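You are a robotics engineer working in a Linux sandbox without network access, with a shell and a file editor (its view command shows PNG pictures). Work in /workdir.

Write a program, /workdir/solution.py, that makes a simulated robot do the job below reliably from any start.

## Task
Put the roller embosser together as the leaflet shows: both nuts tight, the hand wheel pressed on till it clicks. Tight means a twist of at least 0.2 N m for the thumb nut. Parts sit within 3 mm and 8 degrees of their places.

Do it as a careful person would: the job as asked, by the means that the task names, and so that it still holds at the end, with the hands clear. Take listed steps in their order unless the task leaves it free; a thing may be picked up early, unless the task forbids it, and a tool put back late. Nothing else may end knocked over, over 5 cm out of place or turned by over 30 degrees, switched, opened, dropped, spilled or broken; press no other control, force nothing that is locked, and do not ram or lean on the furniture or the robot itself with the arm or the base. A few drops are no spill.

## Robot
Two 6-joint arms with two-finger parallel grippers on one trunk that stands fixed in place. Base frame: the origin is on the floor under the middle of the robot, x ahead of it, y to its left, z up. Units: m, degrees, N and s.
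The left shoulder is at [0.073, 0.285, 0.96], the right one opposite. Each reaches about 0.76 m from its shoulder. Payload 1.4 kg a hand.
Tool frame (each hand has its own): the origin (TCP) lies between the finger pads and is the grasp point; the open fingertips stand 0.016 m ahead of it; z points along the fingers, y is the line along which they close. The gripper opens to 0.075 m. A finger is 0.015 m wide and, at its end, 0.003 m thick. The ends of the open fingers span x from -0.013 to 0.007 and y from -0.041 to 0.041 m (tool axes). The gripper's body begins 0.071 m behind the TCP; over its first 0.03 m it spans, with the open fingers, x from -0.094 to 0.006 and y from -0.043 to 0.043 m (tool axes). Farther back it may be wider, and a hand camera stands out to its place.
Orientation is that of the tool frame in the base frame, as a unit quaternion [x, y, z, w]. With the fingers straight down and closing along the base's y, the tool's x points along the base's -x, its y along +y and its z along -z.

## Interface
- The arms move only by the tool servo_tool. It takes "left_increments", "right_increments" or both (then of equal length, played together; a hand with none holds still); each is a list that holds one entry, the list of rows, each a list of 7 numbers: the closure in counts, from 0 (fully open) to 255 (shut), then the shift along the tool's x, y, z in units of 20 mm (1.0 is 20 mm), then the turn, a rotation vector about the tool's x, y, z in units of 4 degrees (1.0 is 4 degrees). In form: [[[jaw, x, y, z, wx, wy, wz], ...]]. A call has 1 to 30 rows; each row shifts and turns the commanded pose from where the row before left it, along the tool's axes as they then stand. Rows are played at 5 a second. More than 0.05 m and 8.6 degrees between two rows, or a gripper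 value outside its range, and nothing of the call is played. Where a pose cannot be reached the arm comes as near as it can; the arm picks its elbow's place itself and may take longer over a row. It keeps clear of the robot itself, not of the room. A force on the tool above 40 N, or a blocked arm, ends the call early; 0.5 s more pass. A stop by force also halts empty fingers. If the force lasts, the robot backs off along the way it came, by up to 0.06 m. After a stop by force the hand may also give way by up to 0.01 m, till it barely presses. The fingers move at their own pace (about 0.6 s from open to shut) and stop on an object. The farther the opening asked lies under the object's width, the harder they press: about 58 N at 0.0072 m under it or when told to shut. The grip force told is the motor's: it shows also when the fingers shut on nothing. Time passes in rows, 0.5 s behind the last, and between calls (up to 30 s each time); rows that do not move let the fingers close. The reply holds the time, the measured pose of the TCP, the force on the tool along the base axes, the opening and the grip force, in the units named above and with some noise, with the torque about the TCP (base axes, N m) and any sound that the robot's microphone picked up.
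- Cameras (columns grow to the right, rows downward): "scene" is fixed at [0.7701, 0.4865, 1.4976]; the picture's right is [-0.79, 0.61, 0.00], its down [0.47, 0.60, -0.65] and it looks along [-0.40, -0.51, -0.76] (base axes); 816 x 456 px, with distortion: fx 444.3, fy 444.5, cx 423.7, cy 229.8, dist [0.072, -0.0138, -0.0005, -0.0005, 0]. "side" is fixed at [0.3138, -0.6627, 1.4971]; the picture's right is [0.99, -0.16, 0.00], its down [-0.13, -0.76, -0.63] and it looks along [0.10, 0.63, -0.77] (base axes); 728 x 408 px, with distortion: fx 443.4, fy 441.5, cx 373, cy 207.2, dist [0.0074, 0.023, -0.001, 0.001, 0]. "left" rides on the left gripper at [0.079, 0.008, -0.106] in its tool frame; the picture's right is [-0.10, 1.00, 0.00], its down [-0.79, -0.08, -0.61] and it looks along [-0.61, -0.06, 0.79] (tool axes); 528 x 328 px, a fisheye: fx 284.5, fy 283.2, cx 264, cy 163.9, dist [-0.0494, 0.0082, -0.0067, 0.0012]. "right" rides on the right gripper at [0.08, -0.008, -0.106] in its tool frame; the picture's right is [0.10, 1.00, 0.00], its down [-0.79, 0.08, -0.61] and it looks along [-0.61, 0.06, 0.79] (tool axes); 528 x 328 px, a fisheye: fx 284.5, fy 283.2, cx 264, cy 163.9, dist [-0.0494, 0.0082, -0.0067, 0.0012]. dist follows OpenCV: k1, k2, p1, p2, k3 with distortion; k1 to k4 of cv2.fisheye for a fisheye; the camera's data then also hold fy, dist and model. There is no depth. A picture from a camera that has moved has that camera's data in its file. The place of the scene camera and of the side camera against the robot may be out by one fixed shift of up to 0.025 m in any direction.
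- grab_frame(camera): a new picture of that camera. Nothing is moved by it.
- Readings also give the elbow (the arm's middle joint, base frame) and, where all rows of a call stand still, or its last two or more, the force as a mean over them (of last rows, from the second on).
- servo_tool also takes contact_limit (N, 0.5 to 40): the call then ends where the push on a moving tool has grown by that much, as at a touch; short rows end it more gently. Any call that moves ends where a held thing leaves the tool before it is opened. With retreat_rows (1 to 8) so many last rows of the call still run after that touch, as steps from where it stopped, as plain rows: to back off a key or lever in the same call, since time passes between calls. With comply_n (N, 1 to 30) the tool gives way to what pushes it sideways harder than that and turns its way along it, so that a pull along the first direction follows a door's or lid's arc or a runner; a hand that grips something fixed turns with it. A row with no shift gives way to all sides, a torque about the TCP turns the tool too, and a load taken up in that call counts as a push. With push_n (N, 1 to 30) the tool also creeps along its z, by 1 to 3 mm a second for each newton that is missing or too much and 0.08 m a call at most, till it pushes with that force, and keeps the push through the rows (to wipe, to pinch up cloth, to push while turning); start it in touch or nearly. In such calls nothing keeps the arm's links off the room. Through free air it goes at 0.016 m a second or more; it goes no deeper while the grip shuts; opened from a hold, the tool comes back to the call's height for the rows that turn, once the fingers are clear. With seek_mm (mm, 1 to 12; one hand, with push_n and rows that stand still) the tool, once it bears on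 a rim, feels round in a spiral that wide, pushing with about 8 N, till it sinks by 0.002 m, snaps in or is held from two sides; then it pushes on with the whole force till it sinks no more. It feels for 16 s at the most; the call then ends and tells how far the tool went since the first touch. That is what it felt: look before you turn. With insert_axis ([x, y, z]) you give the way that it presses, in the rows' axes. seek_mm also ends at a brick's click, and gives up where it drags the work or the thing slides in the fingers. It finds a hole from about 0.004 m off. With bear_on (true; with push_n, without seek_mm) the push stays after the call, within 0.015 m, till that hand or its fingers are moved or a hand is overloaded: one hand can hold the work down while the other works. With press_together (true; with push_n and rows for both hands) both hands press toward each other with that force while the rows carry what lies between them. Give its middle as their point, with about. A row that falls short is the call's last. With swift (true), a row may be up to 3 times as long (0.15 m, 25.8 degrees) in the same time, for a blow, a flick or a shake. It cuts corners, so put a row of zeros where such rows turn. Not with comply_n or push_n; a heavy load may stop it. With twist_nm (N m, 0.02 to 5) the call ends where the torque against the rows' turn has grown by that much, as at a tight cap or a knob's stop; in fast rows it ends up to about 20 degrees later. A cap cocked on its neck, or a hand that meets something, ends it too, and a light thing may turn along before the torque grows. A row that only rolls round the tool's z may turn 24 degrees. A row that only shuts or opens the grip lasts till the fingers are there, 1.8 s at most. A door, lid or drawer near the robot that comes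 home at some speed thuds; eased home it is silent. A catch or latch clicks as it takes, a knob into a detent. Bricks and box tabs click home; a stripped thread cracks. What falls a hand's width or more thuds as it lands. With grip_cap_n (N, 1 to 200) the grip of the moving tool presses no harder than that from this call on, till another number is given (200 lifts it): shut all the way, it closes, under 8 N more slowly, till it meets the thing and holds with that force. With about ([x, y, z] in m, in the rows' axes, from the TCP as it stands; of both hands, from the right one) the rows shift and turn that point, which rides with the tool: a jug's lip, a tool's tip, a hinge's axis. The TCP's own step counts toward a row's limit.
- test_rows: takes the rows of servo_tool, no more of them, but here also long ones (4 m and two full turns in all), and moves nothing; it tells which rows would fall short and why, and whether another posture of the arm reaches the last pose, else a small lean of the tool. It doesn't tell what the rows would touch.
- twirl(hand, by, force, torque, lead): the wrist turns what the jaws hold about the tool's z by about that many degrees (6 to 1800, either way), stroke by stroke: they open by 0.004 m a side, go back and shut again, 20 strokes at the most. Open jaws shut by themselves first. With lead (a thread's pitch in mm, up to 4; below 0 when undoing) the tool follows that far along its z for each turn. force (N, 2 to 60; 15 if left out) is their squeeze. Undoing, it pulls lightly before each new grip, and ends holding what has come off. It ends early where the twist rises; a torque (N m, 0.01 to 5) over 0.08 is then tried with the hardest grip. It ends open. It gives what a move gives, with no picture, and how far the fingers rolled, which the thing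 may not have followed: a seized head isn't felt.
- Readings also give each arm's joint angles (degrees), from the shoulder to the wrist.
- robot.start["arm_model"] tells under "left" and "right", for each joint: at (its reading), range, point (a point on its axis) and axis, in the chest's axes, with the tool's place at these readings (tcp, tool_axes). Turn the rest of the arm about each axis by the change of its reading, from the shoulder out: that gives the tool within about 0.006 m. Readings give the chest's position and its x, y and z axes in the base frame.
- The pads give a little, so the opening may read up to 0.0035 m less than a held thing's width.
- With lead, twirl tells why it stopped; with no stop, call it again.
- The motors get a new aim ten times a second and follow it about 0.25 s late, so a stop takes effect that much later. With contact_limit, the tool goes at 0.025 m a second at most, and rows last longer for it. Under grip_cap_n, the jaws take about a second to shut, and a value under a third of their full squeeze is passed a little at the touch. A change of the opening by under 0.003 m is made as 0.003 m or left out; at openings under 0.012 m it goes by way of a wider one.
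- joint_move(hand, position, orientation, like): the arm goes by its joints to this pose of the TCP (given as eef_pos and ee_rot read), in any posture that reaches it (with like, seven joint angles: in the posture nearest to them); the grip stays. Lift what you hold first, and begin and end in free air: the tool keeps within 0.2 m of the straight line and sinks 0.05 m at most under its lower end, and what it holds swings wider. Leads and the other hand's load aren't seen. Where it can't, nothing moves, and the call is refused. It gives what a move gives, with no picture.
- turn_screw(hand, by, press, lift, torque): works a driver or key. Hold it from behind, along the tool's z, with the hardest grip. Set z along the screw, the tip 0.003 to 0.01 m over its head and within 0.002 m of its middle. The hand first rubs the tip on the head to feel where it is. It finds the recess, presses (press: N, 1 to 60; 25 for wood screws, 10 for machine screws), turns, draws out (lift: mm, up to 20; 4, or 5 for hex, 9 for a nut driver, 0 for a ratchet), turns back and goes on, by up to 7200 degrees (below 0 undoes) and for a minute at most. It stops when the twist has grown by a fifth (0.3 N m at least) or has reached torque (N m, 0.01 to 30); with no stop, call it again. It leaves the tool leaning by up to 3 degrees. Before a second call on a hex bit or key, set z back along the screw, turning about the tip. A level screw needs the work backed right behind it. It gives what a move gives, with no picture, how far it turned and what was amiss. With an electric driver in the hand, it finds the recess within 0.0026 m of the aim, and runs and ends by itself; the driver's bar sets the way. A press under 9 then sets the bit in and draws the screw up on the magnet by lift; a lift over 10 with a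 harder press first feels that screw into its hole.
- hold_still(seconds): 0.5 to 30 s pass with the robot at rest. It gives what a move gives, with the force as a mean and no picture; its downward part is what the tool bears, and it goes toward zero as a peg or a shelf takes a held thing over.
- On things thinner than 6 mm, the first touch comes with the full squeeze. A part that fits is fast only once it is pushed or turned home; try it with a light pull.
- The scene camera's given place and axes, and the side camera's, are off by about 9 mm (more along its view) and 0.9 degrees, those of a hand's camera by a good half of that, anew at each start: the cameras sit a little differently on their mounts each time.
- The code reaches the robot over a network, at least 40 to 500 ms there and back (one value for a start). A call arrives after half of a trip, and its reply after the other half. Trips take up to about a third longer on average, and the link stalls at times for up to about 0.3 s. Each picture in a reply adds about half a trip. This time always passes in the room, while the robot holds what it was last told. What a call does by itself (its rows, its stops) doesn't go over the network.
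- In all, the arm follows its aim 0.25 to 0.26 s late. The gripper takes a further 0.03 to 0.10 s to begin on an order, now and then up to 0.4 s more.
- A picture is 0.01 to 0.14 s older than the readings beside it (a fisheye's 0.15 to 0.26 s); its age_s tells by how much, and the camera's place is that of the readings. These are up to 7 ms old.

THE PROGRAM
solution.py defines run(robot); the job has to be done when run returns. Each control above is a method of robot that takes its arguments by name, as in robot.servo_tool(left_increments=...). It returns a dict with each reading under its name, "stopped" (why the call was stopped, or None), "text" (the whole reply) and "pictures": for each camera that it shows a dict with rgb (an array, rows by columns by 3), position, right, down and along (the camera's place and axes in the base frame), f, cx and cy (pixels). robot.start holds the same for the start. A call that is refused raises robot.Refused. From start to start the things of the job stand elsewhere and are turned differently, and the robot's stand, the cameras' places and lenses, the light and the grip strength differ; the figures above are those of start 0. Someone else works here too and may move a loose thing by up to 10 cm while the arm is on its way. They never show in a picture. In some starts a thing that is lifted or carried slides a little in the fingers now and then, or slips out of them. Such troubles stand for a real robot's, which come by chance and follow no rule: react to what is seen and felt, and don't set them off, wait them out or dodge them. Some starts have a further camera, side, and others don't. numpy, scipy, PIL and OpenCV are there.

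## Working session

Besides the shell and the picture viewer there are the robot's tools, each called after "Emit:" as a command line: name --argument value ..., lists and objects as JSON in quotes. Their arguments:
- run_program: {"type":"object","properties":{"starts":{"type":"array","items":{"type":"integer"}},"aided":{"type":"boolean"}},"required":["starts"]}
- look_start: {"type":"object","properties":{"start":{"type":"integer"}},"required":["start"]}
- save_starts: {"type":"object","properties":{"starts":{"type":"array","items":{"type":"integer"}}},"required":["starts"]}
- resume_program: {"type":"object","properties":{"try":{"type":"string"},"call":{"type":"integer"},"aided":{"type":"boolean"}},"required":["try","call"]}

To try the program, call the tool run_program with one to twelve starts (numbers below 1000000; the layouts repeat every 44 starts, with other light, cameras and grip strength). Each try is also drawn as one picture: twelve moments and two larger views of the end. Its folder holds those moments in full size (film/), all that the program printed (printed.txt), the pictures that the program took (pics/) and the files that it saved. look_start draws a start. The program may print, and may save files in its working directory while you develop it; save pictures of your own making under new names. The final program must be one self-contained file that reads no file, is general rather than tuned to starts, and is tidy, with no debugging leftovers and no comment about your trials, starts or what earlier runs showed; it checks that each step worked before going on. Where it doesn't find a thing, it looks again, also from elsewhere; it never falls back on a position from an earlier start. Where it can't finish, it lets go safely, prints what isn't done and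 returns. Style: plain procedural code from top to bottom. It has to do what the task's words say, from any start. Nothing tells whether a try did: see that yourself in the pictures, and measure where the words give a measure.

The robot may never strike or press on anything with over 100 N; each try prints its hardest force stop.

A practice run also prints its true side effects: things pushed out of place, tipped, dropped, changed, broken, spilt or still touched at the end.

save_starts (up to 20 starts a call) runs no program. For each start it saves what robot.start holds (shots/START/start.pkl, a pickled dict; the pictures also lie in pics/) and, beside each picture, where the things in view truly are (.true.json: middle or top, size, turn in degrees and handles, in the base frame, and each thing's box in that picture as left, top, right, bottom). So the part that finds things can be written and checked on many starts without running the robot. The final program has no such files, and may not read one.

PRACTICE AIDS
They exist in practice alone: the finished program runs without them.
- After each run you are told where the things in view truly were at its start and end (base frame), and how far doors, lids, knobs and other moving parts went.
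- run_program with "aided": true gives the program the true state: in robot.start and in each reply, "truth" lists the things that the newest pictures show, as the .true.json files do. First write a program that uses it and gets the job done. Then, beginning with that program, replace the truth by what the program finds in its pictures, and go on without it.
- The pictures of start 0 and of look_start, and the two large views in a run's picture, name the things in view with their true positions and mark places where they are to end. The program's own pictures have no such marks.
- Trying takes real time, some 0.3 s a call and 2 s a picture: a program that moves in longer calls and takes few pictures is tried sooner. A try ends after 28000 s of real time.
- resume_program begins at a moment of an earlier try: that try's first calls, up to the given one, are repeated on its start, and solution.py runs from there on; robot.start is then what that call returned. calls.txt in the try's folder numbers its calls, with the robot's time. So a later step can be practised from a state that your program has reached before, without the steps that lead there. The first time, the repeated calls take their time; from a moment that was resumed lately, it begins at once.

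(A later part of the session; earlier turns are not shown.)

Emit:
run_program --starts '[1,3,6,9,12,16,19,26,28,32,37,39]' --aided true

```text
start 1: the program ran to its end; ended at 29 s after 22 calls; force stops 0; side effects: none; picture: runs/012_start1/film.png
truly, at the start (base frame, m): embosser frame middle [0.46, 0.102, 0.805], turned -174.0 degrees; half bearing middle [0.47, -0.364, 0.747], turned 41.0 degrees; double bearing middle [0.632, -0.053, 0.764], turned 120.0 degrees; half bearing middle [0.431, -0.282, 0.756], turned -90.0 degrees; spring pad middle [0.414, -0.194, 0.755], turned -49.0 degrees; half bearing middle [0.542, -0.209, 0.756], turned -155.0 degrees; double bearing middle [0.416, -0.341, 0.749], turned -26.0 degrees; half bearing middle [0.497, -0.12, 0.756], turned -90.0 degrees; spring pad middle [0.612, -0.351, 0.746], turned -112.0 degrees; rubber roller middle [0.446, 0.3, 0.764], turned 0.0 degrees; flower roller middle [0.523, 0.31, 0.764], turned 180.0 degrees; top bridge middle [0.645, 0.407, 0.757], turned 36.0 degrees; feed plate middle [0.641, -0.21, 0.762], turned -90.0 degrees; thumb nut middle [0.674, -0.315, 0.754], turned 123.0 degrees; thumb nut middle [0.465, -0.181, 0.754], turned -77.0 degrees; hand wheel middle [0.567, -0.13, 0.773], turned 180.0 degrees
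truly, at the end (base frame, m): embosser frame middle [0.46, 0.102, 0.805], turned -174.0 degrees; half bearing middle [0.47, -0.364, 0.747], turned 41.0 degrees; double bearing middle [0.632, -0.053, 0.764], turned 120.0 degrees; half bearing middle [0.431, -0.282, 0.756], turned -90.0 degrees; spring pad middle [0.414, -0.194, 0.755], turned -49.0 degrees; half bearing middle [0.542, -0.209, 0.756], turned -155.0 degrees; double bearing middle [0.416, -0.341, 0.749], turned -26.0 degrees; half bearing middle [0.497, -0.12, 0.756], turned -90.0 degrees; spring pad middle [0.612, -0.351, 0.746], turned -112.0 degrees; rubber roller middle [0.446, 0.3, 0.764], turned 0.0 degrees; flower roller middle [0.523, 0.31, 0.764], turned 180.0 degrees; top bridge middle [0.645, 0.407, 0.757], turned 36.0 degrees; feed plate middle [0.641, -0.21, 0.762], turned -90.0 degrees; thumb nut middle [0.674, -0.315, 0.754], turned 123.0 degrees; thumb nut middle [0.465, -0.181, 0.754], turned -77.0 degrees; hand wheel middle [0.567, -0.13, 0.773], turned 180.0 degrees
[0.54 0.05 0.75]

start 3: the program ran to its end; ended at 27 s after 22 calls; force stops 0; side effects: none; picture: runs/012_start3/film.png
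truly, at the start (base frame, m): embosser frame middle [0.493, -0.046, 0.805], turned 129.0 degrees; half bearing middle [0.604, -0.319, 0.756], turned -12.0 degrees; double bearing middle [0.394, -0.444, 0.755], turned -106.0 degrees; half bearing middle [0.441, -0.39, 0.756], turned -90.0 degrees; spring pad middle [0.534, -0.455, 0.746], turned -136.0 degrees; half bearing middle [0.471, -0.327, 0.756], turned -136.0 degrees; double bearing middle [0.599, -0.464, 0.755], turned -27.0 degrees; half bearing middle [0.507, -0.228, 0.756], turned -90.0 degrees; spring pad middle [0.537, -0.347, 0.755], turned -54.0 degrees; rubber roller middle [0.453, 0.192, 0.764], turned 0.0 degrees; flower roller middle [0.529, 0.202, 0.764], turned -180.0 degrees; top bridge middle [0.682, 0.285, 0.752], turned -72.0 degrees; feed plate middle [0.651, -0.317, 0.762], turned -90.0 degrees; thumb nut middle [0.429, -0.277, 0.754], turned -70.0 degrees; thumb nut middle [0.477, -0.459, 0.745], turned -45.0 degrees; hand wheel middle [0.576, -0.238, 0.773], turned -180.0 degrees
truly, at the end (base frame, m): embosser frame middle [0.493, -0.046, 0.805], turned 129.0 degrees; half bearing middle [0.604, -0.319, 0.756], turned -12.0 degrees; double bearing middle [0.394, -0.444, 0.755], turned -106.0 degrees; half bearing middle [0.441, -0.39, 0.756], turned -90.0 degrees; spring pad middle [0.534, -0.455, 0.746], turned -136.0 degrees; half bearing middle [0.471, -0.327, 0.756], turned -136.0 degrees; double bearing middle [0.599, -0.464, 0.755], turned -27.0 degrees; half bearing middle [0.507, -0.228, 0.756], turned -90.0 degrees; spring pad middle [0.537, -0.347, 0.755], turned -54.0 degrees; rubber roller middle [0.453, 0.192, 0.764], turned 0.0 degrees; flower roller middle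 [0.529, 0.202, 0.764], turned -180.0 degrees; top bridge middle [0.682, 0.285, 0.752], turned -72.0 degrees; feed plate middle [0.651, -0.317, 0.762], turned -90.0 degrees; thumb nut middle [0.429, -0.277, 0.754], turned -70.0 degrees; thumb nut middle [0.477, -0.459, 0.745], turned -45.0 degrees; hand wheel middle [0.576, -0.238, 0.773], turned -180.0 degrees
[ 0.55 -0.05  0.75]

start 6: the program ran to its end; ended at 30 s after 22 calls; force stops 0; side effects: none; picture: runs/012_start6/film.png
truly, at the start (base frame, m): embosser frame middle [0.482, -0.028, 0.805], turned 19.0 degrees; half bearing middle [0.435, -0.323, 0.756], turned 167.0 degrees; double bearing middle [0.265, 0.013, 0.749], turned 179.0 degrees; half bearing middle [0.324, -0.308, 0.756], turned -93.0 degrees; spring pad middle [0.315, -0.41, 0.746], turned 82.0 degrees; half bearing middle [0.377, -0.302, 0.756], turned -175.0 degrees; double bearing middle [0.395, -0.412, 0.755], turned 3.0 degrees; half bearing middle [0.398, -0.15, 0.756], turned -93.0 degrees; spring pad middle [0.393, -0.258, 0.755], turned -93.0 degrees; rubber roller middle [0.366, 0.273, 0.764], turned -3.0 degrees; flower roller middle [0.443, 0.279, 0.764], turned 177.0 degrees; top bridge middle [0.59, 0.33, 0.757], turned -15.0 degrees; feed plate middle [0.538, -0.246, 0.762], turned -93.0 degrees; thumb nut middle [0.442, -0.264, 0.754], turned 173.0 degrees; thumb nut middle [0.552, -0.389, 0.745], turned -150.0 degrees; hand wheel middle [0.467, -0.163, 0.773], turned 177.0 degrees
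truly, at the end (base frame, m): embosser frame middle [0.482, -0.028, 0.805], turned 19.0 degrees; half bearing middle [0.435, -0.323, 0.756], turned 167.0 degrees; double bearing middle [0.265, 0.013, 0.749], turned 179.0 degrees; half bearing middle [0.324, -0.308, 0.756], turned -93.0 degrees; spring pad middle [0.315, -0.41, 0.746], turned 82.0 degrees; half bearing middle [0.377, -0.302, 0.756], turned -175.0 degrees; double bearing middle [0.395, -0.412, 0.755], turned 3.0 degrees; half bearing middle [0.398, -0.15, 0.756], turned -93.0 degrees; spring pad middle [0.393, -0.258, 0.755], turned -93.0 degrees; rubber roller middle [0.366, 0.273, 0.764], turned -3.0 degrees; flower roller middle [0.443, 0.279, 0.764], turned 177.0 degrees; top bridge middle [0.59, 0.33, 0.757], turned -15.0 degrees; feed plate middle [0.538, -0.246, 0.762], turned -93.0 degrees; thumb nut middle [0.442, -0.264, 0.754], turned 173.0 degrees; thumb nut middle [0.552, -0.389, 0.745], turned -150.0 degrees; hand wheel middle [0.467, -0.163, 0.773], turned 177.0 degrees
[0.45 0.03 0.75]

start 9: the program ran to its end; ended at 25 s after 22 calls; force stops 0; side effects: none; picture: runs/012_start9/film.png
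truly, at the start (base frame, m): embosser frame middle [0.527, -0.049, 0.805], turned 89.0 degrees; half bearing middle [0.618, -0.377, 0.753], turned -13.0 degrees; double bearing middle [0.336, -0.149, 0.755], turned 76.0 degrees; half bearing middle [0.405, -0.329, 0.756], turned -90.0 degrees; spring pad middle [0.442, -0.407, 0.746], turned 140.0 degrees; half bearing middle [0.405, -0.275, 0.756], turned -90.0 degrees; double bearing middle [0.365, -0.396, 0.755], turned -177.0 degrees; half bearing middle [0.472, -0.167, 0.756], turned -90.0 degrees; spring pad middle [0.463, -0.338, 0.755], turned 74.0 degrees; rubber roller middle [0.421, 0.253, 0.764], turned 0.0 degrees; flower roller middle [0.498, 0.262, 0.764], turned 180.0 degrees; top bridge middle [0.647, 0.207, 0.752], turned -84.0 degrees; feed plate middle [0.615, -0.258, 0.762], turned -90.0 degrees; thumb nut middle [0.518, -0.36, 0.754], turned 104.0 degrees; thumb nut middle [0.513, -0.238, 0.754], turned 73.0 degrees; hand wheel middle [0.541, -0.178, 0.773], turned 180.0 degrees
truly, at the end (base frame, m): embosser frame middle [0.527, -0.049, 0.805], turned 89.0 degrees; half bearing middle [0.618, -0.377, 0.753], turned -13.0 degrees; double bearing middle [0.336, -0.149, 0.755], turned 76.0 degrees; half bearing middle [0.405, -0.329, 0.756], turned -90.0 degrees; spring pad middle [0.442, -0.407, 0.746], turned 140.0 degrees; half bearing middle [0.405, -0.275, 0.756], turned -90.0 degrees; double bearing middle [0.365, -0.396, 0.755], turned -177.0 degrees; half bearing middle [0.472, -0.167, 0.756], turned -90.0 degrees; spring pad middle [0.463, -0.338, 0.755], turned 74.0 degrees; rubber roller middle [0.421, 0.253, 0.764], turned 0.0 degrees; flower roller middle [0.498, 0.262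, 0.764], turned 180.0 degrees; top bridge middle [0.647, 0.207, 0.752], turned -84.0 degrees; feed plate middle [0.615, -0.258, 0.762], turned -90.0 degrees; thumb nut middle [0.518, -0.36, 0.754], turned 104.0 degrees; thumb nut middle [0.513, -0.238, 0.754], turned 73.0 degrees; hand wheel middle [0.541, -0.178, 0.773], turned 180.0 degrees
[0.52 0.   0.74]

start 12: the program ran to its end; ended at 25 s after 22 calls; force stops 0; side effects: none; picture: runs/012_start12/film.png
truly, at the start (base frame, m): embosser frame middle [0.591, 0.019, 0.805], turned -80.0 degrees; half bearing middle [0.521, -0.177, 0.756], turned 15.0 degrees; double bearing middle [0.411, 0.047, 0.764], turned -54.0 degrees; half bearing middle [0.435, -0.27, 0.756], turned -91.0 degrees; spring pad middle [0.465, -0.188, 0.755], turned -120.0 degrees; half bearing middle [0.425, -0.361, 0.747], turned -20.0 degrees; double bearing middle [0.533, -0.243, 0.764], turned -26.0 degrees; half bearing middle [0.504, -0.109, 0.756], turned -91.0 degrees; spring pad middle [0.559, -0.363, 0.746], turned -55.0 degrees; rubber roller middle [0.459, 0.313, 0.764], turned -1.0 degrees; flower roller middle [0.536, 0.321, 0.764], turned 179.0 degrees; top bridge middle [0.647, 0.291, 0.758], turned -128.0 degrees; feed plate middle [0.646, -0.201, 0.762], turned -91.0 degrees; thumb nut middle [0.593, -0.184, 0.754], turned 174.0 degrees; thumb nut middle [0.494, -0.353, 0.745], turned 127.0 degrees; hand wheel middle [0.573, -0.12, 0.773], turned 179.0 degrees
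truly, at the end (base frame, m): embosser frame middle [0.591, 0.019, 0.805], turned -80.0 degrees; half bearing middle [0.521, -0.177, 0.756], turned 15.0 degrees; double bearing middle [0.411, 0.047, 0.764], turned -54.0 degrees; half bearing middle [0.435, -0.27, 0.756], turned -91.0 degrees; spring pad middle [0.465, -0.188, 0.755], turned -120.0 degrees; half bearing middle [0.425, -0.361, 0.747], turned -20.0 degrees; double bearing middle [0.533, -0.243, 0.764], turned -26.0 degrees; half bearing middle [0.504, -0.109, 0.756], turned -91.0 degrees; spring pad middle [0.559, -0.363, 0.746], turned -55.0 degrees; rubber roller middle [0.459, 0.313, 0.764], turned -1.0 degrees; flower roller middle [0.536, 0.321, 0.764], turned 179.0 degrees; top bridge middle [0.647, 0.291, 0.758], turned -128.0 degrees; feed plate middle [0.646, -0.201, 0.762], turned -91.0 degrees; thumb nut middle [0.593, -0.184, 0.754], turned 174.0 degrees; thumb nut middle [0.494, -0.353, 0.745], turned 127.0 degrees; hand wheel middle [0.573, -0.12, 0.773], turned 179.0 degrees
[0.56 0.06 0.75]

start 16: the program ran to its end; ended at 27 s after 22 calls; force stops 0; side effects: none; picture: runs/012_start16/film.png
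truly, at the start (base frame, m): embosser frame middle [0.353, 0.041, 0.805], turned 140.0 degrees; half bearing middle [0.306, -0.184, 0.756], turned -90.0 degrees; double bearing middle [0.185, -0.004, 0.76], turned -119.0 degrees; half bearing middle [0.24, -0.292, 0.756], turned -90.0 degrees; spring pad middle [0.373, -0.297, 0.755], turned 41.0 degrees; half bearing middle [0.339, -0.347, 0.747], turned 66.0 degrees; double bearing middle [0.36, -0.194, 0.764], turned -21.0 degrees; half bearing middle [0.306, -0.13, 0.756], turned -90.0 degrees; spring pad middle [0.43, -0.356, 0.746], turned 179.0 degrees; rubber roller middle [0.254, 0.29, 0.764], turned 0.0 degrees; flower roller middle [0.331, 0.3, 0.764], turned -180.0 degrees; top bridge middle [0.43, 0.389, 0.758], turned -76.0 degrees; feed plate middle [0.45, -0.22, 0.762], turned -90.0 degrees; thumb nut middle [0.289, -0.224, 0.754], turned 175.0 degrees; thumb nut middle [0.23, -0.362, 0.745], turned -121.0 degrees; hand wheel middle [0.376, -0.14, 0.773], turned -180.0 degrees
truly, at the end (base frame, m): embosser frame middle [0.353, 0.041, 0.805], turned 140.0 degrees; half bearing middle [0.306, -0.184, 0.756], turned -90.0 degrees; double bearing middle [0.185, -0.004, 0.76], turned -119.0 degrees; half bearing middle [0.24, -0.292, 0.756], turned -90.0 degrees; spring pad middle [0.373, -0.297, 0.755], turned 41.0 degrees; half bearing middle [0.339, -0.347, 0.747], turned 66.0 degrees; double bearing middle [0.36, -0.194, 0.764], turned -21.0 degrees; half bearing middle [0.306, -0.13, 0.756], turned -90.0 degrees; spring pad middle [0.43, -0.356, 0.746], turned 179.0 degrees; rubber roller middle [0.254, 0.29, 0.764], turned 0.0 degrees; flower roller middle [0.331, 0.3, 0.764], turned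 -180.0 degrees; top bridge middle [0.43, 0.389, 0.758], turned -76.0 degrees; feed plate middle [0.45, -0.22, 0.762], turned -90.0 degrees; thumb nut middle [0.289, -0.224, 0.754], turned 175.0 degrees; thumb nut middle [0.23, -0.362, 0.745], turned -121.0 degrees; hand wheel middle [0.376, -0.14, 0.773], turned -180.0 degrees
[0.35 0.05 0.74]

start 19: the program ran to its end; ended at 24 s after 22 calls; force stops 0; side effects: none; picture: runs/012_start19/film.png
truly, at the start (base frame, m): embosser frame middle [0.312, 0.071, 0.805], turned 82.0 degrees; half bearing middle [0.323, -0.252, 0.756], turned 155.0 degrees; double bearing middle [0.239, -0.061, 0.764], turned 105.0 degrees; half bearing middle [0.24, -0.242, 0.756], turned -90.0 degrees; spring pad middle [0.227, -0.144, 0.755], turned -126.0 degrees; half bearing middle [0.325, -0.207, 0.756], turned 82.0 degrees; double bearing middle [0.269, -0.307, 0.755], turned -109.0 degrees; half bearing middle [0.306, -0.08, 0.756], turned -90.0 degrees; spring pad middle [0.471, -0.29, 0.746], turned -88.0 degrees; rubber roller middle [0.254, 0.34, 0.764], turned 0.0 degrees; flower roller middle [0.331, 0.35, 0.764], turned -180.0 degrees; top bridge middle [0.455, 0.418, 0.76], turned -44.0 degrees; feed plate middle [0.45, -0.17, 0.762], turned -90.0 degrees; thumb nut middle [0.288, -0.132, 0.754], turned -71.0 degrees; thumb nut middle [0.406, -0.311, 0.745], turned 143.0 degrees; hand wheel middle [0.376, -0.09, 0.773], turned -180.0 degrees
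truly, at the end (base frame, m): embosser frame middle [0.312, 0.071, 0.805], turned 82.0 degrees; half bearing middle [0.323, -0.252, 0.756], turned 155.0 degrees; double bearing middle [0.239, -0.061, 0.764], turned 105.0 degrees; half bearing middle [0.24, -0.242, 0.756], turned -90.0 degrees; spring pad middle [0.227, -0.144, 0.755], turned -126.0 degrees; half bearing middle [0.325, -0.207, 0.756], turned 82.0 degrees; double bearing middle [0.269, -0.307, 0.755], turned -109.0 degrees; half bearing middle [0.306, -0.08, 0.756], turned -90.0 degrees; spring pad middle [0.471, -0.29, 0.746], turned -88.0 degrees; rubber roller middle [0.254, 0.34, 0.764], turned 0.0 degrees; flower roller middle [0.331, 0.35, 0.764], turned -180.0 degrees; top bridge middle [0.455, 0.418, 0.76], turned -44.0 degrees; feed plate middle [0.45, -0.17, 0.762], turned -90.0 degrees; thumb nut middle [0.288, -0.132, 0.754], turned -71.0 degrees; thumb nut middle [0.406, -0.311, 0.745], turned 143.0 degrees; hand wheel middle [0.376, -0.09, 0.773], turned -180.0 degrees
[0.34 0.1  0.74]

start 26: the program ran to its end; ended at 26 s after 22 calls; force stops 0; side effects: none; picture: runs/012_start26/film.png
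truly, at the start (base frame, m): embosser frame middle [0.395, 0.075, 0.805], turned 111.0 degrees; half bearing middle [0.399, -0.132, 0.756], turned -90.0 degrees; double bearing middle [0.52, 0.009, 0.764], turned -29.0 degrees; half bearing middle [0.333, -0.24, 0.756], turned -90.0 degrees; spring pad middle [0.333, -0.132, 0.755], turned -90.0 degrees; half bearing middle [0.319, -0.29, 0.752], turned -125.0 degrees; double bearing middle [0.387, -0.207, 0.764], turned 48.0 degrees; half bearing middle [0.398, -0.078, 0.756], turned -90.0 degrees; spring pad middle [0.471, -0.226, 0.755], turned 119.0 degrees; rubber roller middle [0.345, 0.342, 0.764], turned 0.0 degrees; flower roller middle [0.422, 0.352, 0.764], turned -180.0 degrees; top bridge middle [0.555, 0.43, 0.759], turned -3.0 degrees; feed plate middle [0.543, -0.167, 0.762], turned -90.0 degrees; thumb nut middle [0.501, -0.274, 0.754], turned -52.0 degrees; thumb nut middle [0.557, -0.29, 0.749], turned 0.0 degrees; hand wheel middle [0.468, -0.088, 0.773], turned -180.0 degrees
truly, at the end (base frame, m): embosser frame middle [0.395, 0.075, 0.805], turned 111.0 degrees; half bearing middle [0.399, -0.132, 0.756], turned -90.0 degrees; double bearing middle [0.52, 0.009, 0.764], turned -29.0 degrees; half bearing middle [0.333, -0.24, 0.756], turned -90.0 degrees; spring pad middle [0.333, -0.132, 0.755], turned -90.0 degrees; half bearing middle [0.319, -0.29, 0.752], turned -125.0 degrees; double bearing middle [0.387, -0.207, 0.764], turned 48.0 degrees; half bearing middle [0.398, -0.078, 0.756], turned -90.0 degrees; spring pad middle [0.471, -0.226, 0.755], turned 119.0 degrees; rubber roller middle [0.345, 0.342, 0.764], turned 0.0 degrees; flower roller middle [0.422, 0.352, 0.764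], turned -180.0 degrees; top bridge middle [0.555, 0.43, 0.759], turned -3.0 degrees; feed plate middle [0.543, -0.167, 0.762], turned -90.0 degrees; thumb nut middle [0.501, -0.274, 0.754], turned -52.0 degrees; thumb nut middle [0.557, -0.29, 0.749], turned 0.0 degrees; hand wheel middle [0.468, -0.088, 0.773], turned -180.0 degrees
[0.45 0.11 0.75]

start 28: the program ran to its end; ended at 33 s after 22 calls; force stops 0; side effects: none; picture: runs/012_start28/film.png
truly, at the start (base frame, m): embosser frame middle [0.485, -0.078, 0.805], turned 9.0 degrees; half bearing middle [0.424, -0.288, 0.756], turned -67.0 degrees; double bearing middle [0.674, -0.104, 0.764], turned -2.0 degrees; half bearing middle [0.44, -0.392, 0.756], turned -90.0 degrees; spring pad middle [0.521, -0.337, 0.755], turned 149.0 degrees; half bearing middle [0.405, -0.464, 0.747], turned 0.0 degrees; double bearing middle [0.67, -0.418, 0.764], turned -150.0 degrees; half bearing middle [0.506, -0.23, 0.756], turned -90.0 degrees; spring pad middle [0.573, -0.357, 0.755], turned 100.0 degrees; rubber roller middle [0.454, 0.19, 0.764], turned 0.0 degrees; flower roller middle [0.531, 0.2, 0.764], turned -180.0 degrees; top bridge middle [0.694, 0.196, 0.753], turned 84.0 degrees; feed plate middle [0.65, -0.32, 0.762], turned -90.0 degrees; thumb nut middle [0.549, -0.437, 0.751], turned -132.0 degrees; thumb nut middle [0.617, -0.426, 0.754], turned -104.0 degrees; hand wheel middle [0.576, -0.24, 0.773], turned -180.0 degrees
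truly, at the end (base frame, m): embosser frame middle [0.485, -0.078, 0.805], turned 9.0 degrees; half bearing middle [0.424, -0.288, 0.756], turned -67.0 degrees; double bearing middle [0.674, -0.104, 0.764], turned -2.0 degrees; half bearing middle [0.44, -0.392, 0.756], turned -90.0 degrees; spring pad middle [0.521, -0.337, 0.755], turned 149.0 degrees; half bearing middle [0.405, -0.464, 0.747], turned 0.0 degrees; double bearing middle [0.67, -0.418, 0.764], turned -150.0 degrees; half bearing middle [0.506, -0.23, 0.756], turned -90.0 degrees; spring pad middle [0.573, -0.357, 0.755], turned 100.0 degrees; rubber roller middle [0.454, 0.19, 0.764], turned 0.0 degrees; flower roller middle [0.531, 0.2, 0.764], turned -180.0 degrees; top bridge middle [0.694, 0.196, 0.753], turned 84.0 degrees; feed plate middle [0.65, -0.32, 0.762], turned -90.0 degrees; thumb nut middle [0.549, -0.437, 0.751], turned -132.0 degrees; thumb nut middle [0.617, -0.426, 0.754], turned -104.0 degrees; hand wheel middle [0.576, -0.24, 0.773], turned -180.0 degrees
[ 0.55 -0.05  0.74]

start 32: the program ran to its end; ended at 28 s after 22 calls; force stops 0; side effects: none; picture: runs/012_start32/film.png
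truly, at the start (base frame, m): embosser frame middle [0.353, 0.16, 0.805], turned -90.0 degrees; half bearing middle [0.219, -0.142, 0.756], turned -126.0 degrees; double bearing middle [0.314, 0.01, 0.764], turned -115.0 degrees; half bearing middle [0.24, -0.192, 0.756], turned -90.0 degrees; spring pad middle [0.354, -0.165, 0.755], turned -3.0 degrees; half bearing middle [0.239, -0.226, 0.756], turned 92.0 degrees; double bearing middle [0.369, -0.257, 0.755], turned -115.0 degrees; half bearing middle [0.306, -0.03, 0.756], turned -90.0 degrees; spring pad middle [0.43, -0.217, 0.755], turned 112.0 degrees; rubber roller middle [0.254, 0.39, 0.764], turned 0.0 degrees; flower roller middle [0.331, 0.4, 0.764], turned -180.0 degrees; top bridge middle [0.451, 0.424, 0.752], turned 49.0 degrees; feed plate middle [0.45, -0.12, 0.762], turned -90.0 degrees; thumb nut middle [0.287, -0.082, 0.754], turned -113.0 degrees; thumb nut middle [0.3, -0.26, 0.745], turned -12.0 degrees; hand wheel middle [0.376, -0.04, 0.773], turned -180.0 degrees
truly, at the end (base frame, m): embosser frame middle [0.353, 0.16, 0.805], turned -90.0 degrees; half bearing middle [0.219, -0.142, 0.756], turned -126.0 degrees; double bearing middle [0.314, 0.01, 0.764], turned -115.0 degrees; half bearing middle [0.24, -0.192, 0.756], turned -90.0 degrees; spring pad middle [0.354, -0.165, 0.755], turned -3.0 degrees; half bearing middle [0.239, -0.226, 0.756], turned 92.0 degrees; double bearing middle [0.369, -0.257, 0.755], turned -115.0 degrees; half bearing middle [0.306, -0.03, 0.756], turned -90.0 degrees; spring pad middle [0.43, -0.217, 0.755], turned 112.0 degrees; rubber roller middle [0.254, 0.39, 0.764], turned 0.0 degrees; flower roller middle [0.331, 0.4, 0.764], turned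 -180.0 degrees; top bridge middle [0.451, 0.424, 0.752], turned 49.0 degrees; feed plate middle [0.45, -0.12, 0.762], turned -90.0 degrees; thumb nut middle [0.287, -0.082, 0.754], turned -113.0 degrees; thumb nut middle [0.3, -0.26, 0.745], turned -12.0 degrees; hand wheel middle [0.376, -0.04, 0.773], turned -180.0 degrees
[0.34 0.15 0.74]

start 37: the program ran to its end; ended at 32 s after 22 calls; force stops 0; side effects: none; picture: runs/012_start37/film.png
truly, at the start (base frame, m): embosser frame middle [0.489, 0.073, 0.805], turned -161.0 degrees; half bearing middle [0.539, -0.148, 0.756], turned -17.0 degrees; double bearing middle [0.483, -0.373, 0.755], turned 132.0 degrees; half bearing middle [0.405, -0.225, 0.756], turned -89.0 degrees; spring pad middle [0.572, -0.301, 0.746], turned -177.0 degrees; half bearing middle [0.461, -0.137, 0.756], turned 152.0 degrees; double bearing middle [0.439, -0.315, 0.755], turned -8.0 degrees; half bearing middle [0.468, -0.062, 0.756], turned -89.0 degrees; spring pad middle [0.462, -0.246, 0.755], turned -28.0 degrees; rubber roller middle [0.408, 0.357, 0.764], turned 1.0 degrees; flower roller middle [0.484, 0.368, 0.764], turned -179.0 degrees; top bridge middle [0.61, 0.36, 0.757], turned 60.0 degrees; feed plate middle [0.614, -0.149, 0.762], turned -89.0 degrees; thumb nut middle [0.618, -0.293, 0.745], turned 31.0 degrees; thumb nut middle [0.523, -0.197, 0.754], turned -132.0 degrees; hand wheel middle [0.538, -0.071, 0.773], turned -179.0 degrees
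truly, at the end (base frame, m): embosser frame middle [0.489, 0.073, 0.805], turned -161.0 degrees; half bearing middle [0.539, -0.148, 0.756], turned -17.0 degrees; double bearing middle [0.483, -0.373, 0.755], turned 132.0 degrees; half bearing middle [0.405, -0.225, 0.756], turned -89.0 degrees; spring pad middle [0.572, -0.301, 0.746], turned -177.0 degrees; half bearing middle [0.461, -0.137, 0.756], turned 152.0 degrees; double bearing middle [0.439, -0.315, 0.755], turned -8.0 degrees; half bearing middle [0.468, -0.062, 0.756], turned -89.0 degrees; spring pad middle [0.462, -0.246, 0.755], turned -28.0 degrees; rubber roller middle [0.408, 0.357, 0.764], turned 1.0 degrees; flower roller middle [0.484, 0.368, 0.764], turned -179.0 degrees; top bridge middle [0.61, 0.36, 0.757], turned 60.0 degrees; feed plate middle [0.614, -0.149, 0.762], turned -89.0 degrees; thumb nut middle [0.618, -0.293, 0.745], turned 31.0 degrees; thumb nut middle [0.523, -0.197, 0.754], turned -132.0 degrees; hand wheel middle [0.538, -0.071, 0.773], turned -179.0 degrees
[0.51 0.11 0.74]

start 39: the program ran to its end; ended at 30 s after 22 calls; force stops 0; side effects: none; picture: runs/012_start39/film.png
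truly, at the start (base frame, m): embosser frame middle [0.535, 0.085, 0.805], turned -124.0 degrees; half bearing middle [0.607, -0.277, 0.756], turned 176.0 degrees; double bearing middle [0.386, -0.023, 0.76], turned 122.0 degrees; half bearing middle [0.44, -0.242, 0.756], turned -90.0 degrees; spring pad middle [0.446, -0.155, 0.755], turned 83.0 degrees; half bearing middle [0.577, -0.141, 0.756], turned -132.0 degrees; double bearing middle [0.557, -0.311, 0.749], turned 119.0 degrees; half bearing middle [0.506, -0.08, 0.756], turned -90.0 degrees; spring pad middle [0.486, -0.193, 0.755], turned 95.0 degrees; rubber roller middle [0.454, 0.341, 0.764], turned 0.0 degrees; flower roller middle [0.531, 0.35, 0.764], turned -180.0 degrees; top bridge middle [0.672, 0.385, 0.752], turned 1.0 degrees; feed plate middle [0.65, -0.17, 0.762], turned -90.0 degrees; thumb nut middle [0.413, -0.299, 0.745], turned -72.0 degrees; thumb nut middle [0.501, -0.299, 0.745], turned 159.0 degrees; hand wheel middle [0.576, -0.09, 0.773], turned -180.0 degrees
truly, at the end (base frame, m): embosser frame middle [0.535, 0.085, 0.805], turned -124.0 degrees; half bearing middle [0.607, -0.277, 0.756], turned 176.0 degrees; double bearing middle [0.386, -0.023, 0.76], turned 122.0 degrees; half bearing middle [0.44, -0.242, 0.756], turned -90.0 degrees; spring pad middle [0.446, -0.155, 0.755], turned 83.0 degrees; half bearing middle [0.577, -0.141, 0.756], turned -132.0 degrees; double bearing middle [0.557, -0.311, 0.749], turned 119.0 degrees; half bearing middle [0.506, -0.08, 0.756], turned -90.0 degrees; spring pad middle [0.486, -0.193, 0.755], turned 95.0 degrees; rubber roller middle [0.454, 0.341, 0.764], turned 0.0 degrees; flower roller middle [0.531, 0.35, 0.764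], turned -180.0 degrees; top bridge middle [0.672, 0.385, 0.752], turned 1.0 degrees; feed plate middle [0.65, -0.17, 0.762], turned -90.0 degrees; thumb nut middle [0.413, -0.299, 0.745], turned -72.0 degrees; thumb nut middle [0.501, -0.299, 0.745], turned 159.0 degrees; hand wheel middle [0.576, -0.09, 0.773], turned -180.0 degrees
[0.56 0.11 0.74]
```

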